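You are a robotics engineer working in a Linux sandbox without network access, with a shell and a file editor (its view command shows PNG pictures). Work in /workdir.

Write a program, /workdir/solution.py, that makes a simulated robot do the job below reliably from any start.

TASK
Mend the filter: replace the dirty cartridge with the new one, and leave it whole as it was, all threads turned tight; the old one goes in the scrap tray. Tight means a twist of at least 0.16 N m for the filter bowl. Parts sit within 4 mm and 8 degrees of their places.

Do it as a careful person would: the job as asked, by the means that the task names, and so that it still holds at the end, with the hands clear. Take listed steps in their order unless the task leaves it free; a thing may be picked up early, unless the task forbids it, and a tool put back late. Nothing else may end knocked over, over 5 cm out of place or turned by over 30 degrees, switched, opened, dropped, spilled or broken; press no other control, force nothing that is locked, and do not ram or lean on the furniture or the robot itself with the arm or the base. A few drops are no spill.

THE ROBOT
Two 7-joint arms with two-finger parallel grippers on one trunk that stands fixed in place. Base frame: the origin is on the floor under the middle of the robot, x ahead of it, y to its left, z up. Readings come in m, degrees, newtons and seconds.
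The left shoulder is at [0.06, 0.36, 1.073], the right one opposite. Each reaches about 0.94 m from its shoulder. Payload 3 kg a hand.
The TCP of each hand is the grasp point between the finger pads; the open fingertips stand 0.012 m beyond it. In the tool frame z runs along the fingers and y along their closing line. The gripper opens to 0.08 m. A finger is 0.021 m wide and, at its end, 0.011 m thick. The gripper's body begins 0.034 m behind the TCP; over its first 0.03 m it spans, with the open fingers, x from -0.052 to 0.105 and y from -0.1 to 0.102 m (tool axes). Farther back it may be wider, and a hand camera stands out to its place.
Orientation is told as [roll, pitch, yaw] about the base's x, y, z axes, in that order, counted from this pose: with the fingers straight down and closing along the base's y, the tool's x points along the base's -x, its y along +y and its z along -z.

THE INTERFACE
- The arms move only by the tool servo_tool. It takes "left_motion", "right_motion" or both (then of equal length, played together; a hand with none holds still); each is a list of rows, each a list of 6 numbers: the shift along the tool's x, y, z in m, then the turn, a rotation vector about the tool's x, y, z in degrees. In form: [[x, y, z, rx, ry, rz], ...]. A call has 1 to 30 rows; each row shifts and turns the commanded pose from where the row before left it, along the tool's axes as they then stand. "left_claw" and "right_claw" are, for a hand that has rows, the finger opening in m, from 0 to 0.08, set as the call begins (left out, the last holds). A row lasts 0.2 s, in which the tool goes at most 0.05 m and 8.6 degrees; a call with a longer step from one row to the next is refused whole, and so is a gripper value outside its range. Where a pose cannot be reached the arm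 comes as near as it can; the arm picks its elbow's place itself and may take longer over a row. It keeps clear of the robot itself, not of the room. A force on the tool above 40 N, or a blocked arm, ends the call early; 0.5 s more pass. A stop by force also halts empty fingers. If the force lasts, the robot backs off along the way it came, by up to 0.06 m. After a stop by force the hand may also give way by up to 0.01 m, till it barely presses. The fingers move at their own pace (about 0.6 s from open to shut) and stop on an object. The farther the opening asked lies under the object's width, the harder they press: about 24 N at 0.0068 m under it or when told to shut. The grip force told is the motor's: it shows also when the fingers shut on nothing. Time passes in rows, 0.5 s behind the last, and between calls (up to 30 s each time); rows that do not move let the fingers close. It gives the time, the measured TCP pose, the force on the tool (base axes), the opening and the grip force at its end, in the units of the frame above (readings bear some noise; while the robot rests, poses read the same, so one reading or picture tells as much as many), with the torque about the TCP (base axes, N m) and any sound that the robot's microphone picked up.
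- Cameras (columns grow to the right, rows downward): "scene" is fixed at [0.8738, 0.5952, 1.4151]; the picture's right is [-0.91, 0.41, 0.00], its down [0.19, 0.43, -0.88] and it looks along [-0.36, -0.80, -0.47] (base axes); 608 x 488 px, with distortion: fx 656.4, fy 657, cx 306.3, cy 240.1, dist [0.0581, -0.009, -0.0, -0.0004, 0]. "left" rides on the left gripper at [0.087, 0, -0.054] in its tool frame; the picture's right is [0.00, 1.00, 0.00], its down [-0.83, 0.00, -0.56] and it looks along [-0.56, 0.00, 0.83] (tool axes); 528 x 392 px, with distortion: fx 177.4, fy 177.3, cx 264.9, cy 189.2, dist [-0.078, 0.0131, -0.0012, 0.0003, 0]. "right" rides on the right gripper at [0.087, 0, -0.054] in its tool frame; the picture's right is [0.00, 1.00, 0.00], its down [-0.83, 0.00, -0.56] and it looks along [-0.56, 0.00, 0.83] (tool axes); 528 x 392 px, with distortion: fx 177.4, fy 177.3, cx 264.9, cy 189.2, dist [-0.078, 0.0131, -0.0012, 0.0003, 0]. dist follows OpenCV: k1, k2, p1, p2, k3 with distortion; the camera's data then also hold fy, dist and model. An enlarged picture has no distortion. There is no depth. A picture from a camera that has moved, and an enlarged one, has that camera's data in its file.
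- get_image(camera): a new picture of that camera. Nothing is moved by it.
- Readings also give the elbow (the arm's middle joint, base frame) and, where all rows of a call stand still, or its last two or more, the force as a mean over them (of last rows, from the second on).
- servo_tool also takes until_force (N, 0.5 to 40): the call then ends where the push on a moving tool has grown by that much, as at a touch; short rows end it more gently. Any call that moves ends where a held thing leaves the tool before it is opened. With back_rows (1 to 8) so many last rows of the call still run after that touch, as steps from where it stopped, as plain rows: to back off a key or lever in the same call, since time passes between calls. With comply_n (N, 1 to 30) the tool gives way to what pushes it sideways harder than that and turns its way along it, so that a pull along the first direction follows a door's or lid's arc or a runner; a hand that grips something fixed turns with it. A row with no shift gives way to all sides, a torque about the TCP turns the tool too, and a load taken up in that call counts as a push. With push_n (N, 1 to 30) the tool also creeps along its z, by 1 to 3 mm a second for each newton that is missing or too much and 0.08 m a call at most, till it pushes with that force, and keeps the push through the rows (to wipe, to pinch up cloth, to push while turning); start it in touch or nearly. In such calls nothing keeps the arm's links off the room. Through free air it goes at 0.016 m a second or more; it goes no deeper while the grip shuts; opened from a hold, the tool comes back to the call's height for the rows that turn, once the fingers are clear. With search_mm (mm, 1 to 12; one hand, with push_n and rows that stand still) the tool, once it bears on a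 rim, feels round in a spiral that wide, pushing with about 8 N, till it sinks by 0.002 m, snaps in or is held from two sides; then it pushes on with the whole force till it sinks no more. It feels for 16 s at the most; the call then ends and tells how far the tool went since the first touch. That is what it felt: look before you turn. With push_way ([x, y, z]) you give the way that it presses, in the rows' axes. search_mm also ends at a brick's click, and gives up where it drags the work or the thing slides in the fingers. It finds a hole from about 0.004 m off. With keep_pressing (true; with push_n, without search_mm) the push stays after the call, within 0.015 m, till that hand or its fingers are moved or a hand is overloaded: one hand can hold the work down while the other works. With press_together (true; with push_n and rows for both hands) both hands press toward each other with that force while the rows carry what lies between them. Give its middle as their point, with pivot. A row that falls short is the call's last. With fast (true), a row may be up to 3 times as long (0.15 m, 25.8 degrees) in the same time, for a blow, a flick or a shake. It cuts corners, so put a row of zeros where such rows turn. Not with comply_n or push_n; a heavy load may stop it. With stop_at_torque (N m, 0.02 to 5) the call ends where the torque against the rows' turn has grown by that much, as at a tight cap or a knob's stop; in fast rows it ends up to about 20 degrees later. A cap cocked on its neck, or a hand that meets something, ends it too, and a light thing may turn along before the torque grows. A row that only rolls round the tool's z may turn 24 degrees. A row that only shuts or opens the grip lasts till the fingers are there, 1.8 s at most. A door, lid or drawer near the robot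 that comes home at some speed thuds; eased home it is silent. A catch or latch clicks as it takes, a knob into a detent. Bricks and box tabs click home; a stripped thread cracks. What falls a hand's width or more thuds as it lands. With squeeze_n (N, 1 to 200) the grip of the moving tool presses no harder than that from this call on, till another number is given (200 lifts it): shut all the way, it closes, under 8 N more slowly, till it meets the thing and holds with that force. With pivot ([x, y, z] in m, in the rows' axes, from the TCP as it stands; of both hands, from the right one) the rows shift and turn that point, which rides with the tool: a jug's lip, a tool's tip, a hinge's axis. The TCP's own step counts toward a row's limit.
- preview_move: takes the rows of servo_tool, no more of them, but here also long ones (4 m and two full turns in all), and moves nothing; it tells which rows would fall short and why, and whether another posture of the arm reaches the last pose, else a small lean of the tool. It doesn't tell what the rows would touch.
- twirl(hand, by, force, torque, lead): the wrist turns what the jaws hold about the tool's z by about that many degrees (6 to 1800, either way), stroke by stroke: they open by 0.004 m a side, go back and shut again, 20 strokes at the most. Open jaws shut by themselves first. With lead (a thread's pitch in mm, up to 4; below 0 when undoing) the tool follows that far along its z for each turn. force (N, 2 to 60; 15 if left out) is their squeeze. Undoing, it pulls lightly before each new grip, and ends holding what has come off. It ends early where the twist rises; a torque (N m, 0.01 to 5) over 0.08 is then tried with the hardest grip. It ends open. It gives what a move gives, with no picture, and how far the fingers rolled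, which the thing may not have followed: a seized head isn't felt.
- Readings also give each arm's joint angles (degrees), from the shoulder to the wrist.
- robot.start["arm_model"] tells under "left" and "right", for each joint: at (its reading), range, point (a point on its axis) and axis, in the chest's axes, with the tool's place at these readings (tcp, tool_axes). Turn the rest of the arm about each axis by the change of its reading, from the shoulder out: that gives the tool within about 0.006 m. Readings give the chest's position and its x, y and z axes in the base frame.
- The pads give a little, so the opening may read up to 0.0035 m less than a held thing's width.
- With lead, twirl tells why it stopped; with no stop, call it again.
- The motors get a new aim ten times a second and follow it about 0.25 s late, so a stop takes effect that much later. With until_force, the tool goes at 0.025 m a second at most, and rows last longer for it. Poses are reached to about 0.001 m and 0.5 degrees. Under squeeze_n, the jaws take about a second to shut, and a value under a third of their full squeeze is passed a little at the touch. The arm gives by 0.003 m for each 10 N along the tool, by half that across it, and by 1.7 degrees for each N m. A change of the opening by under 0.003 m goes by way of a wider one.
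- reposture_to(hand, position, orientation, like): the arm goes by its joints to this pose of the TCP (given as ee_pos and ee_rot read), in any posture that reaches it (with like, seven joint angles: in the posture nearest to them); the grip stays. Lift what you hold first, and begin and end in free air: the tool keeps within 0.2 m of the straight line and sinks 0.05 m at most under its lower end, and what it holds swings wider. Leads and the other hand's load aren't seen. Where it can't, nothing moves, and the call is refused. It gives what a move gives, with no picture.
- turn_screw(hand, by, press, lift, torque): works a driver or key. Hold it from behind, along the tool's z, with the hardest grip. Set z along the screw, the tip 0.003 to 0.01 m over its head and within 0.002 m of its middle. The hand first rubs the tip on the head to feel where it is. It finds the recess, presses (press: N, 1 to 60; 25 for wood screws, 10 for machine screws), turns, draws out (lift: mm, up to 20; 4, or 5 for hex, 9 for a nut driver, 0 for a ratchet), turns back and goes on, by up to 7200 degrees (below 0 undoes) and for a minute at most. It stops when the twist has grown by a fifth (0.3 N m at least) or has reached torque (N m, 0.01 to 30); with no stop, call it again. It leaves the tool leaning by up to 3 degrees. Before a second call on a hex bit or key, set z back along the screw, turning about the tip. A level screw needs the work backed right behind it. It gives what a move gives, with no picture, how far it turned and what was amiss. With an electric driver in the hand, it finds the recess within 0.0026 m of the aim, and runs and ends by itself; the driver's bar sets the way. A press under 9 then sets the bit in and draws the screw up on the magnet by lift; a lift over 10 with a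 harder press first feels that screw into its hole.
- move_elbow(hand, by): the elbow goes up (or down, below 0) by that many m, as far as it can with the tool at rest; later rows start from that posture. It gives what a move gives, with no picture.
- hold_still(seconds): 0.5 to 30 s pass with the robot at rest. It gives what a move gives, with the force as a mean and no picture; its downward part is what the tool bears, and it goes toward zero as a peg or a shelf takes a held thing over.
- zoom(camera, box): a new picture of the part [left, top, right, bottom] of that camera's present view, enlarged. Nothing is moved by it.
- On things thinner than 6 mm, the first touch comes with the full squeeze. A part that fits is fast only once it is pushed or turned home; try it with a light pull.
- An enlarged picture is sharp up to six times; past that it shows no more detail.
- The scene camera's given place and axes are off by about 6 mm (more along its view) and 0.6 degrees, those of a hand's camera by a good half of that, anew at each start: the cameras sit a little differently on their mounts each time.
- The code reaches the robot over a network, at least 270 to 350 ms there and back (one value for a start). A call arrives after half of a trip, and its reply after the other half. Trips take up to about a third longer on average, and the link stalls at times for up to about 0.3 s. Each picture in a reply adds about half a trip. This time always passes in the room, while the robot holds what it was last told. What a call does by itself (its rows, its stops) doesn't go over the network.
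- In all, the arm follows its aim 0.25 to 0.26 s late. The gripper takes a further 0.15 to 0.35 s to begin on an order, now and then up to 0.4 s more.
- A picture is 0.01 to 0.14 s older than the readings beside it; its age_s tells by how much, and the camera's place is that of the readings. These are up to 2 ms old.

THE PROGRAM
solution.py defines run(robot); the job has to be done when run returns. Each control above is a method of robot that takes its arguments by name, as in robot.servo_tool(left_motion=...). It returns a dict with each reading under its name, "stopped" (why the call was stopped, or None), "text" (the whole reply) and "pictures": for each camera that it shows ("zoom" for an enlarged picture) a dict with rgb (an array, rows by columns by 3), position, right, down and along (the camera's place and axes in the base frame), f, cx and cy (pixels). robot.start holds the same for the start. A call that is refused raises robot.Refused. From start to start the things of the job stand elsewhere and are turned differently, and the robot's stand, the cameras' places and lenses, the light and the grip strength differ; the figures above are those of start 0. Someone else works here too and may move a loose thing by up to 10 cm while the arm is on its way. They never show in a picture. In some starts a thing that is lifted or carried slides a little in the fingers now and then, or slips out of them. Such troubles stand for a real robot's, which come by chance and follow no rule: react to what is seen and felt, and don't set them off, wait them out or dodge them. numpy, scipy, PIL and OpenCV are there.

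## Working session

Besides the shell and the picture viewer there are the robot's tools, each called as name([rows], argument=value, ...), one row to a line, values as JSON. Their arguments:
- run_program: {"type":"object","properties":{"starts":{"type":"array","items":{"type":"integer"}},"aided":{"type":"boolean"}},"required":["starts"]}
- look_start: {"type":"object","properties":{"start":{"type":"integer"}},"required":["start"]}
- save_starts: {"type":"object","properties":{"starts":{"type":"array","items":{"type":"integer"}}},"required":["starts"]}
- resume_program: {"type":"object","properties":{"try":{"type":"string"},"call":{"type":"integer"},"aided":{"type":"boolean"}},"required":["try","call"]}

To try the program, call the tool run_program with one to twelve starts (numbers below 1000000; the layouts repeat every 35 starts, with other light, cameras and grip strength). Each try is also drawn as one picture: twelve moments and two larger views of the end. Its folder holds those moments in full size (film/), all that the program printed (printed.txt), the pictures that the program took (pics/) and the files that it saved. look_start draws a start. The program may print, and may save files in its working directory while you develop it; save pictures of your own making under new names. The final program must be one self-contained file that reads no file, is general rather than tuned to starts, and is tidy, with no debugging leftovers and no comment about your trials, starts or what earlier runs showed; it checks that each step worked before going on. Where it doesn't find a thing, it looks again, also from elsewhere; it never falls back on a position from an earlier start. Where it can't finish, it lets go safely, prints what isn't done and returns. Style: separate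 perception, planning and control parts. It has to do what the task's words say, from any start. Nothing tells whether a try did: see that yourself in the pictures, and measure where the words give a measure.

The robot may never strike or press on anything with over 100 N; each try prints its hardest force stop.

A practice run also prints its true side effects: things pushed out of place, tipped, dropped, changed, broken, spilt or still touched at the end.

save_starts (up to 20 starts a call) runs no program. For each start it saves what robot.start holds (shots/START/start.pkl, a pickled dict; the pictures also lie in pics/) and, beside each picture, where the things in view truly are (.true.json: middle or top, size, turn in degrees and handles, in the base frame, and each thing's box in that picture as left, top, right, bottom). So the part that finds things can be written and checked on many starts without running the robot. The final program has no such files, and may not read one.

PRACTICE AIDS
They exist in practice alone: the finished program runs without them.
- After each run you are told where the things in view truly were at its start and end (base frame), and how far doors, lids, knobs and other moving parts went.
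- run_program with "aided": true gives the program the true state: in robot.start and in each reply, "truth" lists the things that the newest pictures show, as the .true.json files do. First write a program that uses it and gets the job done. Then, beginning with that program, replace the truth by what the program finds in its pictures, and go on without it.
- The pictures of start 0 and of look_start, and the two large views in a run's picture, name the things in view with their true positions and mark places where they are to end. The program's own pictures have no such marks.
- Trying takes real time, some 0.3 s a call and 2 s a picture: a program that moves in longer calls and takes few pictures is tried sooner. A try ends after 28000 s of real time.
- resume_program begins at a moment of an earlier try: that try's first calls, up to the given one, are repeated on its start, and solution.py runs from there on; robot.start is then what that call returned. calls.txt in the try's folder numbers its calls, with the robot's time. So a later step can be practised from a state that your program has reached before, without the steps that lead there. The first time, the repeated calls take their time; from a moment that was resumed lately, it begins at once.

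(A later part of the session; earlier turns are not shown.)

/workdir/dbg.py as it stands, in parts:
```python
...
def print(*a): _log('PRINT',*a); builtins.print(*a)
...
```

View /workdir/runs/016_start5/film.png

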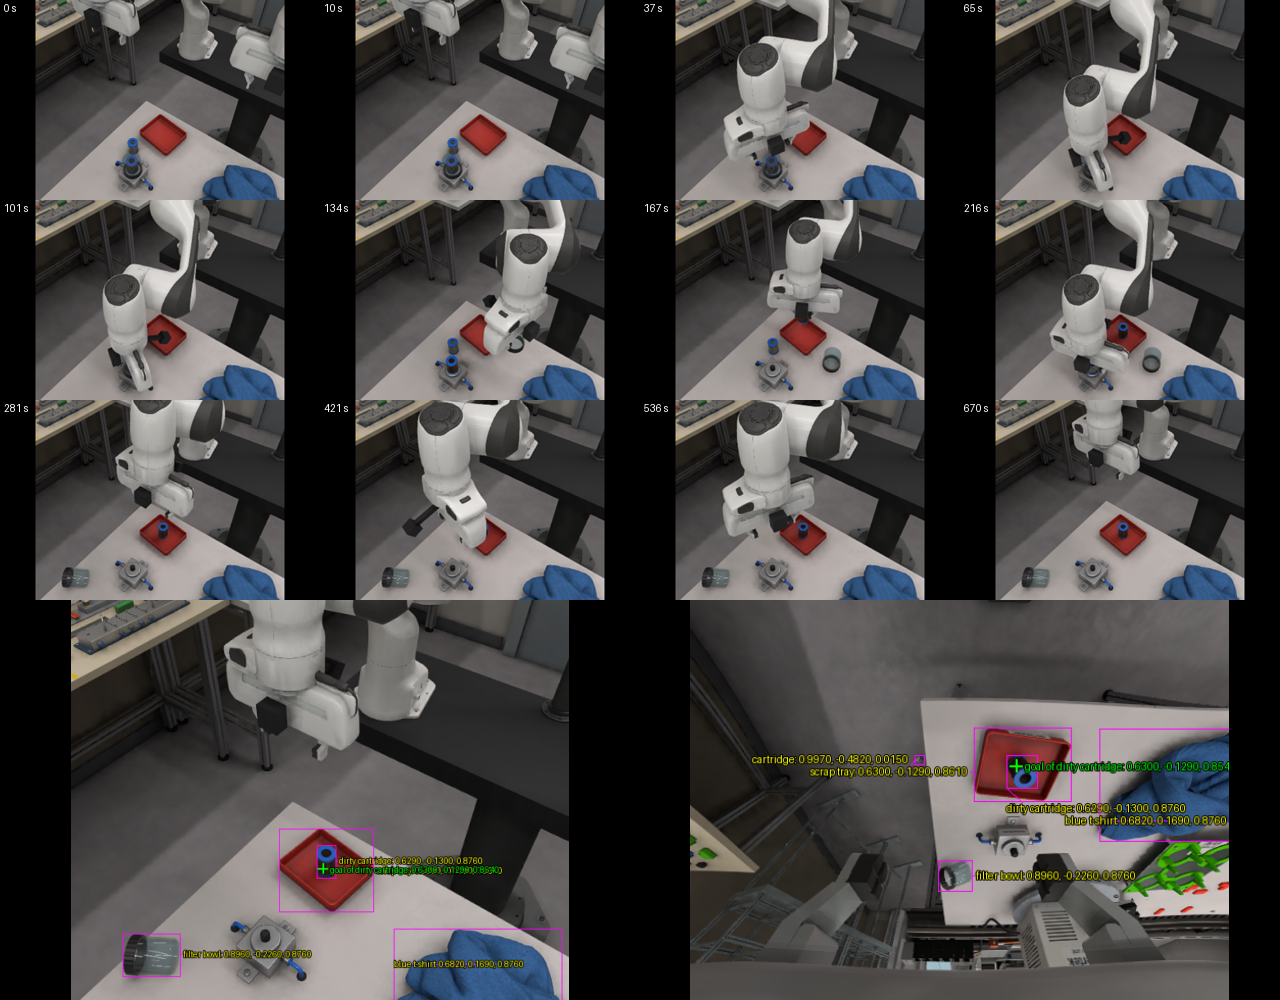

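```bash
cd /workdir && cat runs/016_start28/log.txt | cut -c1-300 | grep -v "settle\|camera_shift" | grep -v "\-> None" | sed -n '/DROP/,$p' | head -90
```

```text
[103 224] DROP new cartridge H([711.5  19.5 966.1] yaw -45 lean [ 5.9 -3.3]) 0.0
[105 228] PRINT Setback: dropped on purpose.
[105 228] >> make_safe  filter[545 189 880]t0y-40 dirty [518  43 876]t0y-138 cartri[753  17 865]t90y85
[106 230] >> review [bowl,dirty cartridge,new cartridge] filter[545 189 880]t0y-40 dirty [518  43 876]t0y-138 cartri[753  17 865]t90y85
[108 232]    find_tray View [0.6902 0.0846 0.8494] -> Tray([0.519 0.045 0.853] [0.049 0.059] True)  
[109 232]    match_near View BOWL P([544.9 188.9 879.3] tilt 0.9 hd 90 s 0.90) [0.014 0.014 0.014] -> P([543.7 188.8 877.9] tilt 0.8 hd 66 s 0.95) filter[545 189 880]t0y-40 dirty [518  43 876]t0y-138 cartri[753  17 865]t90y85 
[110 232]    match_near View CART P([517.8  43.1 875.4] tilt 0.5 hd 29 s 1.00) [0.014 0.014 0.014] -> P([517.1  42.1 875.7] tilt 0.6 hd 76 s 1.00) filter[545 189 880]t0y-40 dirty [518  43 876]t0y-138 cartri[753  17 865]t90y85 
[117 232]    match_near View CART P([753.2  18.6 864.8] tilt 90.0 hd -0 s 0.80) [0.006 0.006 0.006] -> P([753.3  16.  861.9] tilt 89.5 hd -5 s 0.99) filter[545 189 880]t0y-40 dirty [518  43 876]t0y-138 cartri[753  17 865]t90y85 
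[117 232]    pleats_are_brown View P([753.3  16.  861.9] tilt 89.5 hd -5 s 0.99) -> False  
[117 232]    search new cartridge -> P([753.3  16.  861.9] tilt 89.5 hd -5 s 0.99)  
[117 232] >> move_aside new cartridge filter[545 189 880]t0y-40 dirty [518  43 876]t0y-138 cartri[753  17 865]t90y85
[118 232]    choose [..1313] -> O(26.4 H([758.3  15.6 865.9] yaw -185 lean [-0.  0.]) 0.049)  
[120 264]    match_near View CART P([753.3  16.  861.9] tilt 89.5 hd -5 s 0.99) [0.016 0.016 0.016] -> P([753.   16.9 864.2] tilt 89.3 hd 175 s 0.98) filter[545 189 880]t0y-40 dirty [518  43 876]t0y-138 cartri[753  17 865]t90y85 
[122 272]    feel [H([758.   16.5 903.2] yaw -185 lean [-0.  0.]),H([758.   16.5 868.2] yaw -185 lean [-0.  0.])] -> False  H([758.1  17.  867.8] yaw -184 lean [ 0.1 -0.1]) op 0.0484
[123 272]    match_near View CART P([753.   16.9 864.2] tilt 89.3 hd 175 s 0.98) [0.008 0.008 0.008] -> P([752.5  17.1 864.1] tilt 89.9 hd 175 s 0.98) filter[545 189 880]t0y-40 dirty [518  43 876]t0y-138 cartri[753  17 865]t90y85 
[126 280]    feel [H([758.2  17.  876.9] yaw -185 lean [-0.  -0.1])] 6 0.0020 -> False  H([758.2  17.  877. ] yaw -185 lean [-0.  -0.1]) op 0.0296
[126 280]    pull_free  -> True  H([758.2  17.  877. ] yaw -185 lean [-0.  -0.1]) op 0.0296
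[127 282] >> put_aside  filter[545 189 880]t0y-40 dirty [518  43 876]t0y-138 cartri[753  17 944]t90y86
[127 282]    free_spots [0.7586 0.0161 0.9478] -> [[0.6342 0.1966 0.8494],[0.7062 0.2126 0.8494],[ 0.6342 -0.0274  0.8494],[ 0.6902 -0.0274  0.8494]]  
[128 282]    choose [..360] -> O(30.5 H([711.4 212.1 869.6] yaw -185 lean [-0.1 -0.8]) 0.049)  
[131 291]    feel [H([713.2 211.5 858.7] yaw -185 lean [ 0.1 -1.2])] 4 0.0030 -> True  H([711.4 213.5 869.2] yaw -185 lean [ 0.1 -1.1]) op 0.0296
[134 294]    match_near View CART P([706.3 213.9 864.4] tilt 90.3 hd 175 s 0.98) [0.012 0.012 0.012] -> P([706.3 214.4 863.5] tilt 89.3 hd 175 s 0.99) filter[545 189 880]t0y-40 dirty [518  43 876]t0y-138 cartri[707 214 865]t90y85 
[134 294] >> move_aside new cartridge filter[545 189 880]t0y-40 dirty [518  43 876]t0y-138 cartri[707 214 865]t90y85
[135 294]    choose [..1269] -> O(2.4 H([712.7 213.8 867.2] yaw -185 lean [ 1.8 21.9]) 0.049)  
[137 299]    match_near View CART P([706.3 214.4 863.5] tilt 89.3 hd 175 s 0.99) [0.016 0.016 0.016] -> P([705.3 214.8 864.2] tilt 89.7 hd 175 s 1.00) filter[545 189 880]t0y-40 dirty [518  43 876]t0y-138 cartri[707 214 865]t90y85 
[139 308]    feel [H([724.8 213.2 900.3] yaw -185 lean [ 1.8 21.9]),H([711.7 214.2 867.9] yaw -185 lean [ 1.8 21.9])] -> False  H([713.1 213.9 868.7] yaw -185 lean [ 2.  21.9]) op 0.0484
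[140 308]    match_near View CART P([705.3 214.8 864.2] tilt 89.7 hd 175 s 1.00) [0.008 0.008 0.008] -> P([706.2 214.4 864.3] tilt 89.5 hd -5 s 0.99) filter[545 189 880]t0y-40 dirty [518  43 876]t0y-138 cartri[707 214 865]t90y85 
[143 315]    feel [H([711.6 214.1 875.7] yaw -184 lean [ 1.5 21.7])] 6 0.0020 -> False  H([710.9 213.7 876. ] yaw -184 lean [ 1.5 21.7]) op 0.0297
[143 315]    pull_free  -> True  H([710.9 213.7 876. ] yaw -184 lean [ 1.5 21.7]) op 0.0297
[144 317] >> put_aside  filter[545 189 880]t0y-40 dirty [518  43 876]t0y-138 cartri[705 217 938]t77y60
[144 317]    free_spots [0.7113 0.2163 0.9473] -> [[0.7062 0.2126 0.8494],[0.6342 0.1966 0.8494],[0.7222 0.2526 0.8494],[0.6662 0.2206 0.8494]]  
[145 317]    choose [..432] -> O(5.0 H([722.1 251.6 882.8] yaw -94 lean [46.3 -3.9]) 0.049)  
[147 324]      TEXT servo_tool ['stopped in row 18 (left hand): the held thing left the tool; the commanded pose is now the measured one']
[147 324] PRINT Setback: the part slipped out of the fingers.
[147 324] >> make_safe  filter[545 189 880]t0y-40 dirty [518  43 876]t0y-138 cartri[711 246 872]t0y125
[148 325] >> review [bowl,dirty cartridge,new cartridge] filter[545 189 880]t0y-40 dirty [518  43 876]t0y-138 cartri[711 246 872]t0y125
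[150 330]    find_tray View [0.6902 0.0846 0.8494] -> Tray([0.518 0.046 0.853] [0.049 0.059] True)  
[151 330]    match_near View BOWL P([543.7 188.8 877.9] tilt 0.8 hd 66 s 0.95) [0.014 0.014 0.014] -> P([543.8 189.1 878. ] tilt 0.8 hd 66 s 0.92) filter[545 189 880]t0y-40 dirty [518  43 876]t0y-138 cartri[711 246 872]t0y125 
[152 330]    match_near View CART P([517.1  42.1 875.7] tilt 0.6 hd 76 s 1.00) [0.014 0.014 0.014] -> P([517.   42.3 875.8] tilt 0.6 hd 73 s 1.00) filter[545 189 880]t0y-40 dirty [518  43 876]t0y-138 cartri[711 246 872]t0y125 
[156 330]    match_near View CART P([708.2 243.6 871.4] tilt 0.0 hd 0 s 0.97) [0.006 0.006 0.006] -> P([710.4 245.6 869.5] tilt 0.8 hd 40 s 1.00) filter[545 189 880]t0y-40 dirty [518  43 876]t0y-138 cartri[711 246 872]t0y125 
[156 330]    pleats_are_brown View P([710.4 245.6 869.5] tilt 0.8 hd 40 s 1.00) -> False  
[156 330]    search new cartridge -> P([710.4 245.6 869.5] tilt 0.8 hd 40 s 1.00)  
[156 330] >> seat_new  filter[545 189 880]t0y-40 dirty [518  43 876]t0y-138 cartri[711 246 872]t0y125
[157 330]    choose [..1962] -> O(0.0 H([710.4 245.6 874.5] yaw -30 lean [11.  19.1]) 0.049)  
[159 345]    match_near View CART P([710.4 245.6 869.5] tilt 0.8 hd 40 s 1.00) [0.016 0.016 0.016] -> P([710.8 245.8 871.9] tilt 0.5 hd 12 s 1.00) filter[545 189 880]t0y-40 dirty [518  43 876]t0y-138 cartri[711 246 872]t0y125 
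[164 356]    feel [H([722.1 239.2 909.3] yaw -30 lean [11.  19.1]),H([710.8 245.8 876.9] yaw -30 lean [11.  19.1])] -> False  H([711.4 244.8 875.8] yaw -30 lean [11.  18.9]) op 0.0487
[165 356]    match_near View CART P([710.8 245.8 871.9] tilt 0.5 hd 12 s 1.00) [0.008 0.008 0.008] -> P([711.6 245.9 871.5] tilt 0.7 hd 9 s 0.99) filter[545 189 880]t0y-40 dirty [518  43 876]t0y-138 cartri[711 246 872]t0y125 
[170 365]    feel [H([711.5 246.1 885.6] yaw -30 lean [11.  18.9])] 6 0.0020 -> False  H([710.2 245.3 885.9] yaw -30 lean [11.  18.9]) op 0.0298
[170 365]    pull_free  -> True  H([710.2 245.3 885.9] yaw -30 lean [11.  18.9]) op 0.0298
[172 367]    match_near View CART P([710.3 246.3 941.2] tilt 0.5 hd 20 s 1.00) [0.006 0.006 0.016] -> P([710.7 246.3 950.8] tilt 0.7 hd 2 s 0.98) filter[545 189 880]t0y-40 dirty [518  43 876]t0y-138 cartri[710 246 952]t0y125 
[173 367]    choose [..18] -> O(0.0 H([690.2  84.4 915.4] yaw -30 lean [11.  18.3]) 0.049)  
[175 373]    match_near View CART P([690.2  84.6 940.7] tilt 0.4 hd -60 s 0.98) [0.006 0.006 0.016] -> P([690.3  84.4 951. ] tilt 0.1 hd -92 s 0.99) filter[545 189 880]t0y-40 dirty [518  43 876]t0y-138 cartri[690  85 951]t1y108 
[179 378]    match_near View CART P([690.   84.8 923.1] tilt 0.2 hd 99 s 0.99) [0.006 0.006 0.016] -> P([689.9  84.9 933. ] tilt 0.4 hd 28 s 0.97) filter[545 189 880]t0y-40 dirty [518  43 876]t0y-138 cartri[690  85 933]t1y108 
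[180 384]    feel [H([689.8  84.8 909.3] yaw -30 lean [11.  18.5])] 7 0.0020 -> True  H([690.2  85.7 916. ] yaw -30 lean [11.  18.5]) op 0.0293
[181 384]    match_near View CART P([690.3  85.8 900.1] tilt 0.4 hd 28 s 0.97) [0.006 0.006 0.016] -> P([690.4  85.8 910. ] tilt 0.2 hd 58 s 0.98) filter[545 189 880]t0y-40 dirty [518  43 876]t0y-138 cartri[690  86 910]t1y108 
[181 384]    lower_onto_filter  -> 0.0006  
[184 390]    match_near View CART P([690.2  84.6 909.4] tilt 0.0 hd 0 s 0.00) [0.012 0.012 0.012] -> P([689.8  85.  908.9] tilt 0.5 hd 4 s 0.99) filter[545 189 880]t0y-40 dirty [518  43 876]t0y-138 cartri[690  85 910]t0y108 
[184 390] >> put_on_bowl  filter[545 189 880]t0y-40 dirty [518  43 876]t0y-138 cartri[690  85 910]t0y108
[185 390]    choose [..1110] -> O(0.0 H([543.8 189.1 883. ] yaw 60 lean [ 0. -0.]) 0.070)  
[187 398]    match_near View BOWL P([543.8 189.1 878. ] tilt 0.8 hd 66 s 0.92) [0.016 0.016 0.016] -> P([546.  189.7 879. ] tilt 0.4 hd 109 s 0.97) filter[545 189 880]t0y-40 dirty [518  43 876]t0y-138 cartri[690  85 910]t0y108 
[192 409]    feel [H([546.  189.7 919. ] yaw 60 lean [ 0. -0.]),H([546.  189.7 884. ] yaw 60 lean [ 0. -0.])] -> False  H([545.7 191.1 884.2] yaw 60 lean [ 0. -0.]) op 0.0705
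[193 409]    match_near View BOWL P([546.  189.7 879. ] tilt 0.4 hd 109 s 0.97) [0.008 0.008 0.008] -> P([545.  189.5 879.7] tilt 0.6 hd 91 s 0.82) filter[545 189 880]t0y-40 dirty [518  43 876]t0y-138 cartri[690  85 910]t0y108 
[196 416]    feel [H([546.2 189.6 891.8] yaw 60 lean [0.1 0.1])] 6 0.0020 -> False  H([545.8 189.7 892.3] yaw 60 lean [0.1 0.1]) op 0.0487
[196 416]    pull_free  -> True  H([545.8 189.7 892.3] yaw 60 lean [0.1 0.1]) op 0.0487
[198 418]    match_near View BOWL P([545.2 188.7 972.7] tilt 0.4 hd 109 s 0.97) [0.006 0.006 0.016] -> P([545.3 188.6 982.8] tilt 0.2 hd 126 s 0.76) filter[544 189 983]t0y-40 dirty [518  43 876]t0y-138 cartri[690  85 910]t0y108 
[199 418]    choose [..18] -> O(0.0 H([690.2  84.7 914. ] yaw 60 lean [0.2 0.2]) 0.070)  
[201 423]    match_near View BOWL P([691.1  84.2 970.8] tilt 0.3 hd 151 s 0.76) [0.006 0.006 0.016] -> P([690.8  84.  973.7] tilt 0.6 hd -118 s 0.88) filter[691  84 974]t0y-45 dirty [518  43 876]t0y-138 cartri[690  85 910]t0y108 
[206 428]    match_near View BOWL P([689.4  84.7 959.1] tilt 0.3 hd -42 s 0.88) [0.006 0.006 0.016] -> P([689.3  84.7 969.3] tilt 0.2 hd -51 s 0.90) filter[689  85 970]t0y-45 dirty [518  43 876]t0y-138 cartri[690  85 910]t0y108 
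[207 428]    match_near View BOWL P([689.3  84.7 959.3] tilt 0.2 hd -51 s 0.90) [0.006 0.006 0.016] -> P([689.4  84.6 969.3] tilt 0.3 hd -57 s 0.89) filter[689  85 970]t0y-45 dirty [518  43 876]t0y-138 cartri[690  85 910]t0y108 
[210 434]    match_near View FULL P([690.6  84.9 919.7] tilt 0.1 hd 94 s 0.89) [0.006 0.006 0.016] -> P([690.4  84.7 929.7] tilt 0.4 hd 119 s 0.65) filter[690  85 931]t1y-45 dirty [518  43 876]t0y-138 cartri[690  85 910]t0y108 
[211 438]      TEXT servo_tool ['stops so far: 1, the hardest at 40 N', 'stopped in row 10 (left hand): the force on the tool passed its limit at 40 N (the readings are from after the stop); the commanded pose is now the measured one']
[211 438] PRINT Setback: stopped in row 10 (left hand): the force on the tool passed its limit at 40 N (the readings are from after the stop); the commanded pose is now the measured one.
[211 438] >> make_safe  filter[690  85 914]t0y-45 dirty [518  43 876]t0y-138 cartri[690  85 910]t0y108
[212 440]      TEXT servo_tool ['stops so far: 1, the hardest at 40 N']
[212 440]    feel [H([690.3  85.6 934.2] yaw 60 lean [-0.5  0.6])] 6 0.0020 -> True  H([690.4  85.7 926.4] yaw 60 lean [-0.5  0.6]) op 0.0483
[213 441]      TEXT servo_tool ['stops so far: 1, the hardest at 40 N']
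[213 441]    pull_free  -> False  H([690.6  85.8 926.4] yaw 60 lean [-0.5  0.6]) op 0.0482
[214 443]      TEXT servo_tool ['stops so far: 1, the hardest at 40 N']
[215 444]      TEXT servo_tool ['stops so far: 1, the hardest at 40 N']
[216 445]      TEXT servo_tool ['stops so far: 1, the hardest at 40 N']
[216 445] >> review [bowl,dirty cartridge,new cartridge] filter[690  85 914]t0y-45 dirty [518  43 876]t0y-138 cartri[690  85 910]t0y108
[217 448]      TEXT servo_tool ['stops so far: 1, the hardest at 40 N']
[218 448]    find_tray View [0.6902 0.0846 0.8494] -> Tray([0.519 0.046 0.853] [0.049 0.059] True)  
[219 448]    match_near View FULL P([690.1  85.1 914.8] tilt 0.3 hd 66 s 0.65) [0.014 0.014 0.014] -> P([687.2  84.2 913.8] tilt 2.5 hd -179 s 0.64) filter[690  85 914]t0y-45 dirty [518  43 876]t0y-138 cartri[690  85 910]t0y108 
[220 448]    match_near View CART P([517.   42.3 875.8] tilt 0.6 hd 73 s 1.00) [0.014 0.014 0.014] -> P([517.7  42.6 876.3] tilt 0.6 hd 72 s 1.00) filter[690  85 914]t0y-45 dirty [518  43 876]t0y-138 cartri[690  85 910]t0y108 
[221 448]    match_near View CART P([689.8  85.  908.9] tilt 0.5 hd 4 s 0.99) [0.014 0.014 0.014] -> P([690.6  85.  908.1] tilt 0.2 hd -23 s 0.92) filter[690  85 914]t0y-45 dirty [518  43 876]t0y-138 cartri[690  85 910]t0y108 
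[224 448]    match_near View FULL P([690.2  84.6 907.4] tilt 0.0 hd 0 s 0.64) [0.006 0.006 0.006] -> P([688.2  84.3 913. ] tilt 2.1 hd 179 s 0.67) filter[690  85 914]t0y-45 dirty [518  43 876]t0y-138 cartri[690  85 910]t0y108 
[225 448]    match_near View FULL P([690.2  84.6 907.4] tilt 0.0 hd 0 s 0.63) [0.006 0.006 0.006] -> P([688.5  84.3 912.8] tilt 2.1 hd 174 s 0.66) filter[690  85 914]t0y-45 dirty [518  43 876]t0y-138 cartri[690  85 910]t0y108 
[229 448]    match_near View BOWL P([495.2  69.6 875.4] tilt 90.0 hd -75 s 0.58) [0.006 0.006 0.006] -> P([497.6  70.8 880.1] tilt 94.7 hd -77 s 0.53) filter[690  85 914]t0y-45 dirty [518  43 876]t0y-138 cartri[690  85 910]t0y108 
[232 448]    match_near View BOWL P([495.2  69.6 875.4] tilt 90.0 hd -75 s 0.55) [0.006 0.006 0.006] -> P([498.   70.6 883.4] tilt 94.8 hd -77 s 0.51) filter[690  85 914]t0y-45 dirty [518  43 876]t0y-138 cartri[690  85 910]t0y108 
```

View /workdir/runs/016_start28/film.png

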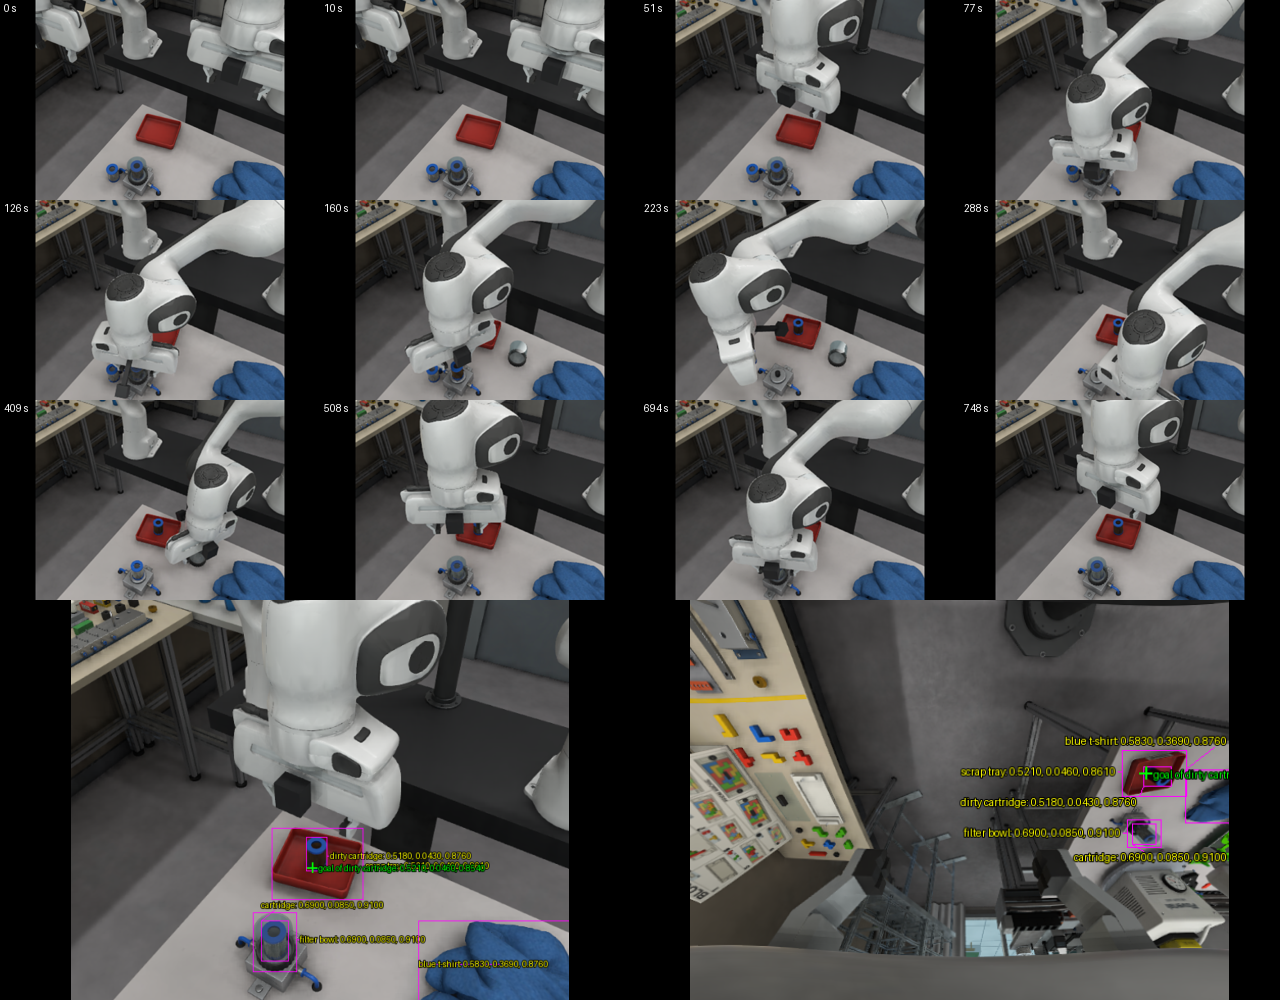

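```bash
cd /workdir && grep -l "passed its limit" runs/*/log.txt; for f in runs/01[2-6]*/log.txt; do echo $f; grep -B2 "lower_onto_filter" $f | grep "feel\|lower_onto" | cut -c1-220 | tail -2; done | head -120; sed -n '205,215p' runs/016_start28/calls.txt | cut -c1-400
```

```text
runs/010_start22/log.txt
runs/010_start30/log.txt
runs/015_start5/log.txt
runs/016_start28/log.txt
runs/012_start1/log.txt
runs/013_start1/log.txt
[105 199]    lower_onto_filter  -> 0.0001  
[176 322]    lower_onto_filter  -> 0.0039  
runs/014_start0/log.txt
[144 256]    feel -0.0270 5 -> True  H([740.  -65.1 919.7] yaw 145 lean [-0.2 -0.5]) op 0.0494
[145 256]    lower_onto_filter  -> 0.0044  
runs/014_start15/log.txt
[145 255]    feel -0.0269 5 -> True  H([789.9 -65.2 917. ] yaw 25 lean [-0.1 -0.4]) op 0.0497
[146 255]    lower_onto_filter  -> 0.0031  
runs/014_start16/log.txt
[137 253]    feel -0.0259 5 -> True  H([739.9  34.5 919. ] yaw -140 lean [0.  0.1]) op 0.0485
[138 253]    lower_onto_filter  -> 0.0043  
runs/014_start17/log.txt
[128 237]    feel -0.0261 5 -> True  H([ 639.5 -115.1  919.6] yaw 191 lean [-0.2  0.5]) op 0.0494
[129 237]    lower_onto_filter  -> 0.0032  
runs/014_start22/log.txt
[122 241]    feel -0.0264 5 -> True  H([689.7  35.2 931.5] yaw -200 lean [-0.1 -1.2]) op 0.0484
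[123 241]    lower_onto_filter  -> 0.0038  
runs/014_start26/log.txt
[177 321]    feel -0.0265 5 -> True  H([739.2 -15.4 918.8] yaw 203 lean [0.5 0.3]) op 0.0495
[178 321]    lower_onto_filter  -> 0.0041  
runs/014_start30/log.txt
[136 255]    feel -0.0261 5 -> True  H([740.3  34.7 919.7] yaw -201 lean [0.3 1.2]) op 0.0485
[137 255]    lower_onto_filter  -> 0.0051  
runs/014_start33/log.txt
[132 239]    feel -0.0260 5 -> True  H([790.  -65.2 920.4] yaw 130 lean [ 0.3 -0. ]) op 0.0487
[133 239]    lower_onto_filter  -> 0.0047  
runs/014_start4/log.txt
[106 200]    feel -0.0301 7 -> True  H([691.7 -61.3 922.4] yaw 75 lean [ 0.1 -0.1]) op 0.0295
[107 200]    lower_onto_filter  -> 0.0002  
runs/014_start8/log.txt
[128 236]    feel -0.0273 5 -> True  H([740.6  85.8 920.4] yaw -126 lean [-0.2  0.4]) op 0.0494
[129 236]    lower_onto_filter  -> 0.0024  
runs/015_start0/log.txt
[164 304]    feel -0.0265 5 -> True  H([741.5 -66.6 918.9] yaw -45 lean [-0.   0.1]) op 0.0491
[165 304]    lower_onto_filter  -> 0.0046  
runs/015_start1/log.txt
[155 318]    feel -0.0269 5 -> True  H([639.7 -15.  918.8] yaw 165 lean [-0.6  0.2]) op 0.0488
[156 318]    lower_onto_filter  -> 0.0043  
runs/015_start15/log.txt
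[136 262]    feel -0.0268 5 -> True  H([790.3 -64.8 918.3] yaw 61 lean [-0.5  0.1]) op 0.0489
[137 262]    lower_onto_filter  -> 0.0041  
runs/015_start17/log.txt
[99 213]    feel -0.0301 7 -> True  H([ 639.9 -114.7  916.1] yaw 30 lean [ 0.5 -0.8]) op 0.0297
[100 213]    lower_onto_filter  -> 0.0004  
runs/015_start2/log.txt
[162 318]    feel -0.0256 5 -> True  H([ 739.7 -113.8  919.3] yaw 105 lean [-0.  -0.2]) op 0.0496
[163 318]    lower_onto_filter  -> 0.0040  
runs/015_start28/log.txt
runs/015_start3/log.txt
[147 307]    feel -0.0256 5 -> True  H([640.   34.9 920.1] yaw 60 lean [ 0.4 -0. ]) op 0.0492
[148 307]    lower_onto_filter  -> 0.0039  
runs/015_start4/log.txt
[161 304]    feel -0.0249 5 -> True  H([690.2 -65.2 920.1] yaw -45 lean [0.8 0.4]) op 0.049
[162 304]    lower_onto_filter  -> 0.0043  
runs/015_start5/log.txt
runs/015_start8/log.txt
[157 292]    feel -0.0252 5 -> True  H([740.2  84.9 918.4] yaw 15 lean [-0.1  0.2]) op 0.0494
[158 292]    lower_onto_filter  -> 0.0046  
runs/016_start17/log.txt
[195 411]    feel [H([ 639.7 -115.2  909.9] yaw 30 lean [-0.1  0.5])] 5 0.0020 -> True  H([ 639.5 -115.2  920.1] yaw 30 lean [-0.2  0.3]) op 0.0495
[196 411]    lower_onto_filter  -> 0.0042  
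runs/016_start28/log.txt
[180 384]    feel [H([689.8  84.8 909.3] yaw -30 lean [11.  18.5])] 7 0.0020 -> True  H([690.2  85.7 916. ] yaw -30 lean [11.  18.5]) op 0.0293
[181 384]    lower_onto_filter  -> 0.0006  
runs/016_start5/log.txt
[99 212]    feel [H([ 789.9 -115.8  908.9] yaw 15 lean [ 0.6 -1. ])] 7 0.0020 -> True  H([ 791.3 -115.7  915.1] yaw 15 lean [ 0.5 -0.8]) op 0.0302
[100 212]    lower_onto_filter  -> 0.0001  
205 428.5 s servo_tool
206 428.9 s zoom
207 430.4 s zoom
208 432.9 s servo_tool
209 434.0 s servo_tool
210 434.4 s zoom
211 438.4 s servo_tool
212 440.0 s servo_tool
213 441.2 s servo_tool
214 442.6 s servo_tool
215 444.1 s servo_tool
```

```bash
cd /workdir && cat runs/016_start17/log.txt | cut -c1-300 | grep -v "settle\|camera_shift" | grep -v "\-> None" | sed -n '/DROP/,$p' | head -70
```

```text
[117 250] DROP bowl H([641.6 -70.  997.1] yaw 90 lean [29.8 -4.3]) 0.6518735152032441
[119 254] PRINT Setback: dropped on purpose.
[119 254] >> make_safe  filter[547  29 876]t92y-179 dirty [ 501 -133  876]t0y-90 cartri[ 640 -115  910]t0y41
[120 255] >> review [bowl,dirty cartridge,new cartridge] filter[547  29 876]t92y-179 dirty [ 501 -133  876]t0y-90 cartri[ 640 -115  910]t0y41
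[122 259]    find_tray View [ 0.6399 -0.1152  0.8511] -> Tray([ 0.503 -0.131  0.855] [0.059 0.049] True)  
[124 259]    match_near View CART P([ 500.9 -133.2  876.5] tilt 0.4 hd -154 s 1.00) [0.014 0.014 0.014] -> P([ 500.4 -133.6  876.6] tilt 0.2 hd 124 s 0.99) filter[547  29 876]t92y-179 dirty [ 501 -133  876]t0y-90 cartri[ 640 -115  910]t0y41 
[125 259]    match_near View CART P([ 639.8 -114.8  910.6] tilt 0.5 hd 85 s 1.00) [0.014 0.014 0.014] -> P([ 639.9 -115.6  910.4] tilt 0.4 hd 15 s 0.99) filter[547  29 876]t92y-179 dirty [ 501 -133  876]t0y-90 cartri[ 640 -115  910]t0y41 
[141 259]    match_near View BOWL P([539.9  24.8 887.1] tilt 90.0 hd 90 s 0.50) [0.006 0.006 0.006] -> P([545.4  28.5 878.1] tilt 91.5 hd 85 s 0.91) filter[547  29 876]t92y-179 dirty [ 501 -133  876]t0y-90 cartri[ 640 -115  910]t0y41 
[142 259]    match_near View BOWL P([541.2 -19.3 879.4] tilt 88.5 hd -95 s 0.00) [0.004 0.004 0.004] -> P([541.3 -18.7 879.3] tilt 88.5 hd -95 s 0.84) filter[547  29 876]t92y-179 dirty [ 501 -133  876]t0y-90 cartri[ 640 -115  910]t0y41 
[142 259]    search bowl -> P([545.4  28.5 878.1] tilt 91.5 hd 85 s 0.91)  
[142 259] >> move_aside bowl filter[547  29 876]t92y-179 dirty [ 501 -133  876]t0y-90 cartri[ 640 -115  910]t0y41
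[143 259]    choose [..380] -> O(4.8 H([546.2  37.7 884.9] yaw 85 lean [-31.9   2.8]) 0.070)  
[145 329]    match_near View BOWL P([545.4  28.5 878.1] tilt 91.5 hd 85 s 0.91) [0.016 0.016 0.016] -> P([547.6  29.5 878.2] tilt 91.9 hd 85 s 0.93) filter[547  29 876]t92y-179 dirty [ 501 -133  876]t0y-90 cartri[ 640 -115  910]t0y41 
[148 337]    feel [H([550.   57.2 914.7] yaw 85 lean [-31.9   2.8]),H([548.4  38.7 885. ] yaw 85 lean [-31.9   2.8])] -> False  H([548.9  39.8 887.1] yaw 85 lean [-32.1   2.7]) op 0.0701
[149 337]    match_near View BOWL P([547.6  29.5 878.2] tilt 91.9 hd 85 s 0.93) [0.008 0.008 0.008] -> P([547.4  29.9 877.2] tilt 92.0 hd 85 s 0.90) filter[547  29 876]t92y-179 dirty [ 501 -133  876]t0y-90 cartri[ 640 -115  910]t0y41 
[155 347]    feel [H([548.6  38.5 892.8] yaw 85 lean [-31.9   3. ])] 6 0.0020 -> False  H([549.7  39.5 892.8] yaw 85 lean [-31.9   3. ]) op 0.0478
[155 347]    pull_free  -> True  H([549.7  39.5 892.8] yaw 85 lean [-31.9   3. ]) op 0.0478
[156 348] >> put_aside  filter[548  30 977]t92y-180 dirty [ 501 -133  876]t0y-90 cartri[ 640 -115  910]t0y41
[156 348]    free_spots [0.5487 0.0386 0.9863] -> [[0.4559 0.0128 0.8511],[0.6479 0.0128 0.8511],[ 0.4559 -0.0272  0.8511],[0.6079 0.0048 0.8511]]  
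[157 348]    choose [..432] -> O(4.0 H([453.1  11.6 899.4] yaw 25 lean [ 15.9 -34.4]) 0.070)  
[161 359]    feel [H([453.9  11.6 886.9] yaw 25 lean [ 16.  -34.5])] 4 0.0030 -> True  H([452.  12. 899.] yaw 25 lean [ 16.  -34.5]) op 0.0478
[164 362]    match_near View BOWL P([454.8  13.3 888.3] tilt 21.9 hd 25 s 0.93) [0.012 0.012 0.012] -> P([439.7   6.2 878.5] tilt 6.4 hd 53 s 0.67) filter[438   6 880]t0y33 dirty [ 501 -133  876]t0y-90 cartri[ 640 -115  910]t0y41 
[164 362] >> review [bowl] filter[438   6 880]t0y33 dirty [ 501 -133  876]t0y-90 cartri[ 640 -115  910]t0y41
[166 366]    find_tray View [ 0.6399 -0.1152  0.8511] -> Tray([ 0.503 -0.131  0.855] [0.059 0.049] True)  
[167 366]    match_near View BOWL P([439.7   6.2 878.5] tilt 6.4 hd 53 s 0.67) [0.014 0.014 0.014] -> P([437.3   5.6 880.5] tilt 0.3 hd 89 s 0.98) filter[438   6 880]t0y33 dirty [ 501 -133  876]t0y-90 cartri[ 640 -115  910]t0y41 
[167 366] >> put_on_bowl  filter[438   6 880]t0y33 dirty [ 501 -133  876]t0y-90 cartri[ 640 -115  910]t0y41
[168 366]    choose [..1112] -> O(0.0 H([437.3   5.6 885.5] yaw 30 lean [ 0. -0.]) 0.070)  
[170 370]    match_near View BOWL P([437.3   5.6 880.5] tilt 0.3 hd 89 s 0.98) [0.016 0.016 0.016] -> P([438.2   5.8 880.8] tilt 0.2 hd 76 s 0.85) filter[438   6 880]t0y33 dirty [ 501 -133  876]t0y-90 cartri[ 640 -115  910]t0y41 
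[175 381]    feel [H([438.2   5.8 920.8] yaw 30 lean [ 0. -0.]),H([438.2   5.8 885.8] yaw 30 lean [ 0. -0.])] -> False  H([438.8   5.3 886.9] yaw 30 lean [0.1 0. ]) op 0.0695
[176 381]    match_near View BOWL P([438.2   5.8 880.8] tilt 0.2 hd 76 s 0.85) [0.008 0.008 0.008] -> P([438.3   6.  881.3] tilt 0.5 hd 50 s 0.87) filter[438   6 880]t0y33 dirty [ 501 -133  876]t0y-90 cartri[ 640 -115  910]t0y41 
[179 387]    feel [H([438.3   5.8 893.5] yaw 30 lean [-0.3 -0.1])] 6 0.0020 -> False  H([437.9   6.3 893. ] yaw 30 lean [-0.3 -0.1]) op 0.0495
[179 387]    pull_free  -> True  H([437.9   6.3 893. ] yaw 30 lean [-0.3 -0.1]) op 0.0495
[181 389]    match_near View BOWL P([436.    7.7 974.5] tilt 0.2 hd 76 s 0.85) [0.006 0.006 0.016] -> P([436.6   7.9 984.4] tilt 0.3 hd 106 s 0.81) filter[436   8 983]t0y33 dirty [ 501 -133  876]t0y-90 cartri[ 640 -115  910]t0y41 
[182 389]    choose [..18] -> O(0.0 H([ 639.4 -115.3  915.9] yaw 30 lean [-0.  0.]) 0.070)  
[184 394]    match_near View BOWL P([ 641.4 -118.3  970.9] tilt 0.2 hd -152 s 0.81) [0.006 0.006 0.016] -> P([ 641.3 -118.4  981.1] tilt 0.3 hd -117 s 0.89) filter[ 641 -118  980]t0y33 dirty [ 501 -133  876]t0y-90 cartri[ 640 -115  910]t0y41 
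[189 400]    match_near View BOWL P([ 640.6 -114.7  961.3] tilt 0.2 hd 72 s 0.89) [0.006 0.006 0.016] -> P([ 640.5 -114.7  971.1] tilt 0.3 hd 155 s 0.89) filter[ 640 -114  971]t0y33 dirty [ 501 -133  876]t0y-90 cartri[ 640 -115  910]t0y41 
[190 400]    match_near View BOWL P([ 640.5 -114.7  961.1] tilt 0.3 hd 155 s 0.89) [0.006 0.006 0.016] -> P([ 640.4 -114.7  971. ] tilt 0.4 hd 165 s 0.88) filter[ 640 -115  970]t0y33 dirty [ 501 -133  876]t0y-90 cartri[ 640 -115  910]t0y41 
[194 407]    match_near View FULL P([ 639.9 -115.2  920.7] tilt 0.2 hd -55 s 0.88) [0.006 0.006 0.016] -> P([ 640.1 -115.3  930.9] tilt 0.1 hd -51 s 0.74) filter[ 640 -115  930]t1y33 dirty [ 501 -133  876]t0y-90 cartri[ 640 -115  910]t0y41 
[195 411]    feel [H([ 639.7 -115.2  909.9] yaw 30 lean [-0.1  0.5])] 5 0.0020 -> True  H([ 639.5 -115.2  920.1] yaw 30 lean [-0.2  0.3]) op 0.0495
[196 411]    match_near View FULL P([ 639.9 -115.3  905.4] tilt 0.1 hd 156 s 0.74) [0.006 0.006 0.016] -> P([ 639.8 -115.3  915.3] tilt 0.2 hd 113 s 0.65) filter[ 640 -115  914]t0y33 dirty [ 501 -133  876]t0y-90 cartri[ 640 -115  910]t0y41 
[196 411]    lower_onto_filter  -> 0.0042  
[199 414]    match_near View FULL P([ 639.8 -115.3  915.3] tilt 0.2 hd 113 s 0.65) [0.012 0.012 0.012] -> P([ 640.  -115.5  915.2] tilt 0.2 hd 126 s 0.77) filter[ 640 -115  914]t0y33 dirty [ 501 -133  876]t0y-90 cartri[ 640 -115  910]t0y41 
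[200 414]    match_near View CART P([ 639.9 -115.2  911.1] tilt 0.0 hd 0 s 0.00) [0.012 0.012 0.012] -> P([ 640.4 -115.5  910.6] tilt 0.6 hd -104 s 0.92) filter[ 640 -115  914]t0y33 dirty [ 501 -133  876]t0y-90 cartri[ 640 -115  910]t0y41 
[200 414] >> tighten_bowl  filter[ 640 -115  914]t0y33 dirty [ 501 -133  876]t0y-90 cartri[ 640 -115  910]t0y41
[205 429]    feel [H([ 639.9 -115.2  955.2] yaw 160 lean [0. 0.]),H([ 639.9 -115.2  920.2] yaw 160 lean [0. 0.])] -> False  H([ 641.9 -114.7  918.7] yaw 160 lean [ 0.2 -0.2]) op 0.0795
[208 439]    screw 185 0.0020 -> False  H([ 639.8 -115.   919.1] yaw -24 lean [-0.1  0.3]) op 0.0492
[213 455]    screw 185 0.0020 -> False  H([ 640.4 -115.1  917.7] yaw -25 lean [0.3 0.1]) op 0.0484
[217 470]    screw 185 0.0020 -> False  H([ 640.1 -115.   918.1] yaw -25 lean [ 0.2 -0.1]) op 0.0486
[224 487]      TEXT servo_tool ['stopped in row 21 (right hand): the torque grew by the amount asked; the commanded pose is now the measured one']
[224 487]    screw 185 0.0020 -> True  H([ 640.4 -114.9  915.9] yaw 10 lean [-0.1  0.1]) op 0.0495
[225 488]    screw 2.5000 0.0020 -> False  H([ 640.5 -115.   915.9] yaw 9 lean [-0.1  0.1]) op 0.0495
[229 494]    steady_twist  -> 0.1650  H([ 640.5 -115.   915.9] yaw 9 lean [-0.1  0.1]) op 0.0495
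[230 495]    screw 2.5000 0.0020 -> False  H([ 640.4 -115.   915.8] yaw 6 lean [-0.1  0.1]) op 0.0495
[234 500]    steady_twist  -> 0.2100  H([ 640.4 -115.   915.8] yaw 6 lean [-0.1  0.1]) op 0.0495
[235 501]    screw 2.5000 0.0020 -> False  H([ 640.4 -115.   915.8] yaw 4 lean [-0.1  0.1]) op 0.0495
[239 507]    steady_twist  -> 0.2600  H([ 640.4 -115.   915.8] yaw 4 lean [-0.1  0.1]) op 0.0495
[242 509]    match_near View FULL P([ 639.9 -115.2  911.1] tilt 0.0 hd 0 s 0.00) [0.012 0.012 0.012] -> P([ 640.  -115.   909.2] tilt 0.8 hd 173 s 0.73) filter[ 640 -115  910]t0y40 dirty [ 501 -133  876]t0y-90 cartri[ 640 -115  910]t0y41 
[242 509] >> review [bowl,dirty cartridge,new cartridge] filter[ 640 -115  910]t0y40 dirty [ 501 -133  876]t0y-90 cartri[ 640 -115  910]t0y41
[244 512]    find_tray View [ 0.6399 -0.1152  0.8511] -> Tray([ 0.503 -0.131  0.855] [0.059 0.049] True)  
[245 512]    match_near View FULL P([ 640.  -115.   909.2] tilt 0.8 hd 173 s 0.73) [0.014 0.014 0.014] -> P([ 640.2 -115.2  910.4] tilt 0.3 hd 155 s 0.85) filter[ 640 -115  910]t0y40 dirty [ 501 -133  876]t0y-90 cartri[ 640 -115  910]t0y41 
[246 512]    match_near View CART P([ 500.4 -133.6  876.6] tilt 0.2 hd 124 s 0.99) [0.014 0.014 0.014] -> P([ 500.4 -133.7  875.9] tilt 0.2 hd 95 s 1.00) filter[ 640 -115  910]t0y40 dirty [ 501 -133  876]t0y-90 cartri[ 640 -115  910]t0y41 
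[247 512]    match_near View CART P([ 640.4 -115.5  910.6] tilt 0.6 hd -104 s 0.92) [0.014 0.014 0.014] -> P([ 640.  -115.6  909.7] tilt 0.4 hd 2 s 0.95) filter[ 640 -115  910]t0y40 dirty [ 501 -133  876]t0y-90 cartri[ 640 -115  910]t0y41 
[247 512] PRINT The filter is mended.
[247 512] END filter[ 640 -115  910]t0y40 dirty [ 501 -133  876]t0y-90 cartri[ 640 -115  910]t0y41
[247 512] hose 90.0
```

```bash
cd /workdir && for r in 010_start22 010_start30; do echo == $r; grep -B4 -A3 "passed its limit" runs/$r/log.txt | cut -c1-330 | head -24; done; ls runs/016_start28; cat runs/016_start28/printed.txt
```

```text
== 010_start22
   INHAND filter bowl [-0.4  0.3 14.9] tilt 0 t 124.1 tcp [0.7899 0.1336 0.8949] op 0.0482
grab filter bowl t 124.1 p [0.7899, 0.1336, 0.8949] [-0.2, 0.1, 44.9] F [-0.1, 0.4, -0.4] T [-0.03, 0.02, -0.02] op 0.0482 32.9 j [20.7, 51.2, -5.4, 66.6, 5.0, 62.3, 59.9] stop None
   INHAND filter bowl [ 0.1 -0.4 28.2] tilt 1 t 125.4 tcp [0.7898 0.1334 0.9092] op 0.0486
   MOVED cartridge [0.69, 0.034, 0.91] [0.622, -0.056, 0.865] 90 125.0 t 128.8 tcp [0.6899 0.035  0.98  ]
   TEXT 133.5 ['stops so far: 1, the hardest at 46 N', 'stopped in row 1 (left hand): the force on the tool passed its limit at 46 N (the readings are from after the stop); the commanded pose is now the measured one']
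   TEXT 134.5 ['stops so far: 1, the hardest at 46 N']
   TEXT 135.6 ['stops so far: 1, the hardest at 46 N']
down t 135.6 p [0.69, 0.035, 0.9425] [-0.2, -0.5, 14.9] F [-3.4, -0.5, 1.0] T [-0.07, -0.05, 0.0] op 0.0478 31.8 j [26.9, 35.4, 0.5, 86.7, -0.6, 57.4, 42.5] stop stopped in row 1 (left hand): the force on the tool changed by as much as was asked; the commanded pose now lies on the row's line, as far along as the tool got
== 010_start30
   INHAND filter bowl [-0.8 -0.2 25.3] tilt 0 t 134.6 tcp [0.6788 0.1539 0.9113] op 0.0481
   MOVED cartridge [0.739, 0.034, 0.91] [0.812, -0.037, 0.872] 180 -31.0 t 139.1 tcp [0.7398 0.034  0.9803]
   INHAND filter bowl [-0.5  0.3 26.8] tilt 0 t 142.5 tcp [0.7394 0.0347 0.9408] op 0.0481
   INHAND filter bowl [ 0.4 -0.1 25.3] tilt 0 t 144.7 tcp [0.74   0.0351 0.9393] op 0.0481
   TEXT 144.7 ['stops so far: 1, the hardest at 40 N', 'stopped in row 1 (left hand): the force on the tool passed its limit at 40 N (the readings are from after the stop); the commanded pose is now the measured one']
   TEXT 146.2 ['stops so far: 1, the hardest at 40 N']
down t 146.2 p [0.74, 0.0351, 0.9393] [-0.1, -0.9, 15.0] F [-0.3, -0.4, 0.2] T [0.02, 0.0, 0.0] op 0.0481 30.8 j [24.0, 45.0, 2.5, 70.9, -2.5, 63.4, 41.9] stop stopped in row 3 (left hand): the force on the tool changed by as much as was asked; the commanded pose now lies on the row's line, as far along as the tool got
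   TEXT 151.2 ['stops so far: 1, the hardest at 40 N']
calls.txt
film
film.png
fits.pkl
log.txt
pics
printed.txt
solution.py
table.pkl
tablemap.png
Setback: dropped on purpose.
Setback: the part slipped out of the fingers.
Setback: stopped in row 10 (left hand): the force on the tool passed its limit at 40 N (the readings are from after the stop); the commanded pose is now the measured one.
The filter is mended.
```

```bash
cd /workdir && cat > solution.py <<'E'
import numpy as np
def run(robot):
    def show(r): print(r['clock'],r['left_ee_pos'],r['left_ee_rot'],r['left_ft_force'],r['left_ft_torque'],r['left_opening'],r['stopped'] and r['stopped'][:70],[ (t['centre'],t.get('tilt')) for t in r.get('truth',[]) if t['name']=='filter bowl'])
    r=robot.servo_tool(left_motion=[[0,0,0.002,0,0,0]]*6,until_force=5);show(r)
    for i in range(12):
        r=robot.servo_tool(left_motion=[[0,0,0.0006,0,0,0]],until_force=5);show(r)
        if r['stopped']:break
E
```

```text
(no output)
```

resume_program(try="016_start28", call=210, aided=true)

```text
start 28: the program ran to its end; ended at 437 s after 13 calls; force stops 0; side effects: none; picture: runs/017_start28/film.png
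truly, at the start (base frame, m): cartridge middle [0.712, 0.019, 0.872], turned 13.0 degrees; filter bowl middle [0.69, 0.085, 0.91], turned -90.0 degrees; dirty cartridge middle [0.69, 0.085, 0.91], turned -90.0 degrees; scrap top [0.521, 0.046, 0.854], turned -77.0 degrees; blue t-shirt middle [0.583, 0.369, 0.876]; scrap tray middle [0.521, 0.046, 0.861], turned -77.0 degrees
truly, at the end (base frame, m): cartridge middle [0.658, 0.235, 0.865], turned 87.0 degrees; filter bowl middle [0.545, 0.189, 0.88], turned -40.0 degrees; dirty cartridge middle [0.518, 0.044, 0.876], turned -137.0 degrees; scrap top [0.521, 0.046, 0.854], turned -77.0 degrees; scrap tray middle [0.521, 0.046, 0.861], turned -77.0 degrees; blue t-shirt middle [0.582, 0.369, 0.876]
423.7 [0.7051, 0.079, 0.9681] [0.1, 0.6, 60.0] [-0.7, 0.1, 0.3] [0.02, 0.0, -0.01] 0.0001 None [([0.545, 0.189, 0.88], 0)]
424.8 [0.7048, 0.0793, 0.9671] [0.1, 0.5, 60.0] [0.6, 0.2, 0.4] [-0.02, -0.01, -0.02] 0.0001 None [([0.545, 0.189, 0.88], 0)]
425.9 [0.7048, 0.0793, 0.9671] [0.1, 0.5, 60.0] [0.7, -0.7, -0.3] [-0.03, -0.02, -0.01] 0.0001 None [([0.545, 0.189, 0.88], 0)]
427.0 [0.7051, 0.0792, 0.966] [0.1, 0.5, 60.0] [-0.2, 0.5, 0.3] [-0.03, 0.01, 0.0] 0.0001 None [([0.545, 0.189, 0.88], 0)]
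428.1 [0.7041, 0.0786, 0.965] [0.1, 0.5, 60.0] [-1.0, 0.2, -0.4] [-0.01, 0.02, 0.01] 0.0001 None [([0.545, 0.189, 0.88], 0)]
429.2 [0.7041, 0.0787, 0.9651] [0.1, 0.5, 60.0] [0.1, 0.5, 0.3] [-0.02, -0.03, -0.01] 0.0001 None [([0.545, 0.189, 0.88], 0)]
430.3 [0.7031, 0.0783, 0.9637] [0.1, 0.5, 60.0] [0.0, -0.6, 0.4] [0.0, -0.01, 0.02] 0.0001 None [([0.545, 0.189, 0.88], 0)]
431.4 [0.7031, 0.0783, 0.9638] [0.1, 0.5, 60.0] [0.2, -0.2, 0.2] [-0.02, 0.01, 0.02] 0.0001 None [([0.545, 0.189, 0.88], 0)]
432.5 [0.7046, 0.0778, 0.9639] [0.1, 0.5, 60.0] [-0.3, 0.5, -0.3] [-0.01, -0.02, -0.01] 0.0001 None [([0.545, 0.189, 0.88], 0)]
433.6 [0.7046, 0.0776, 0.9626] [0.1, 0.5, 60.0] [0.5, 1.1, 0.2] [-0.01, 0.01, 0.01] 0.0001 None [([0.545, 0.189, 0.88], 0)]
434.7 [0.7045, 0.0779, 0.9619] [0.1, 0.5, 60.0] [-0.1, -0.3, -0.4] [-0.02, -0.02, 0.01] 0.0001 None [([0.545, 0.189, 0.88], 0)]
435.8 [0.7039, 0.0788, 0.9607] [0.1, 0.5, 60.0] [0.0, -0.3, 0.4] [0.02, -0.04, -0.01] 0.0001 None [([0.545, 0.189, 0.88], 0)]
436.9 [0.7042, 0.0788, 0.9599] [0.1, 0.5, 60.0] [0.2, 0.7, 0.5] [0.0, -0.01, -0.03] 0.0001 None [([0.545, 0.189, 0.88], 0)]
```

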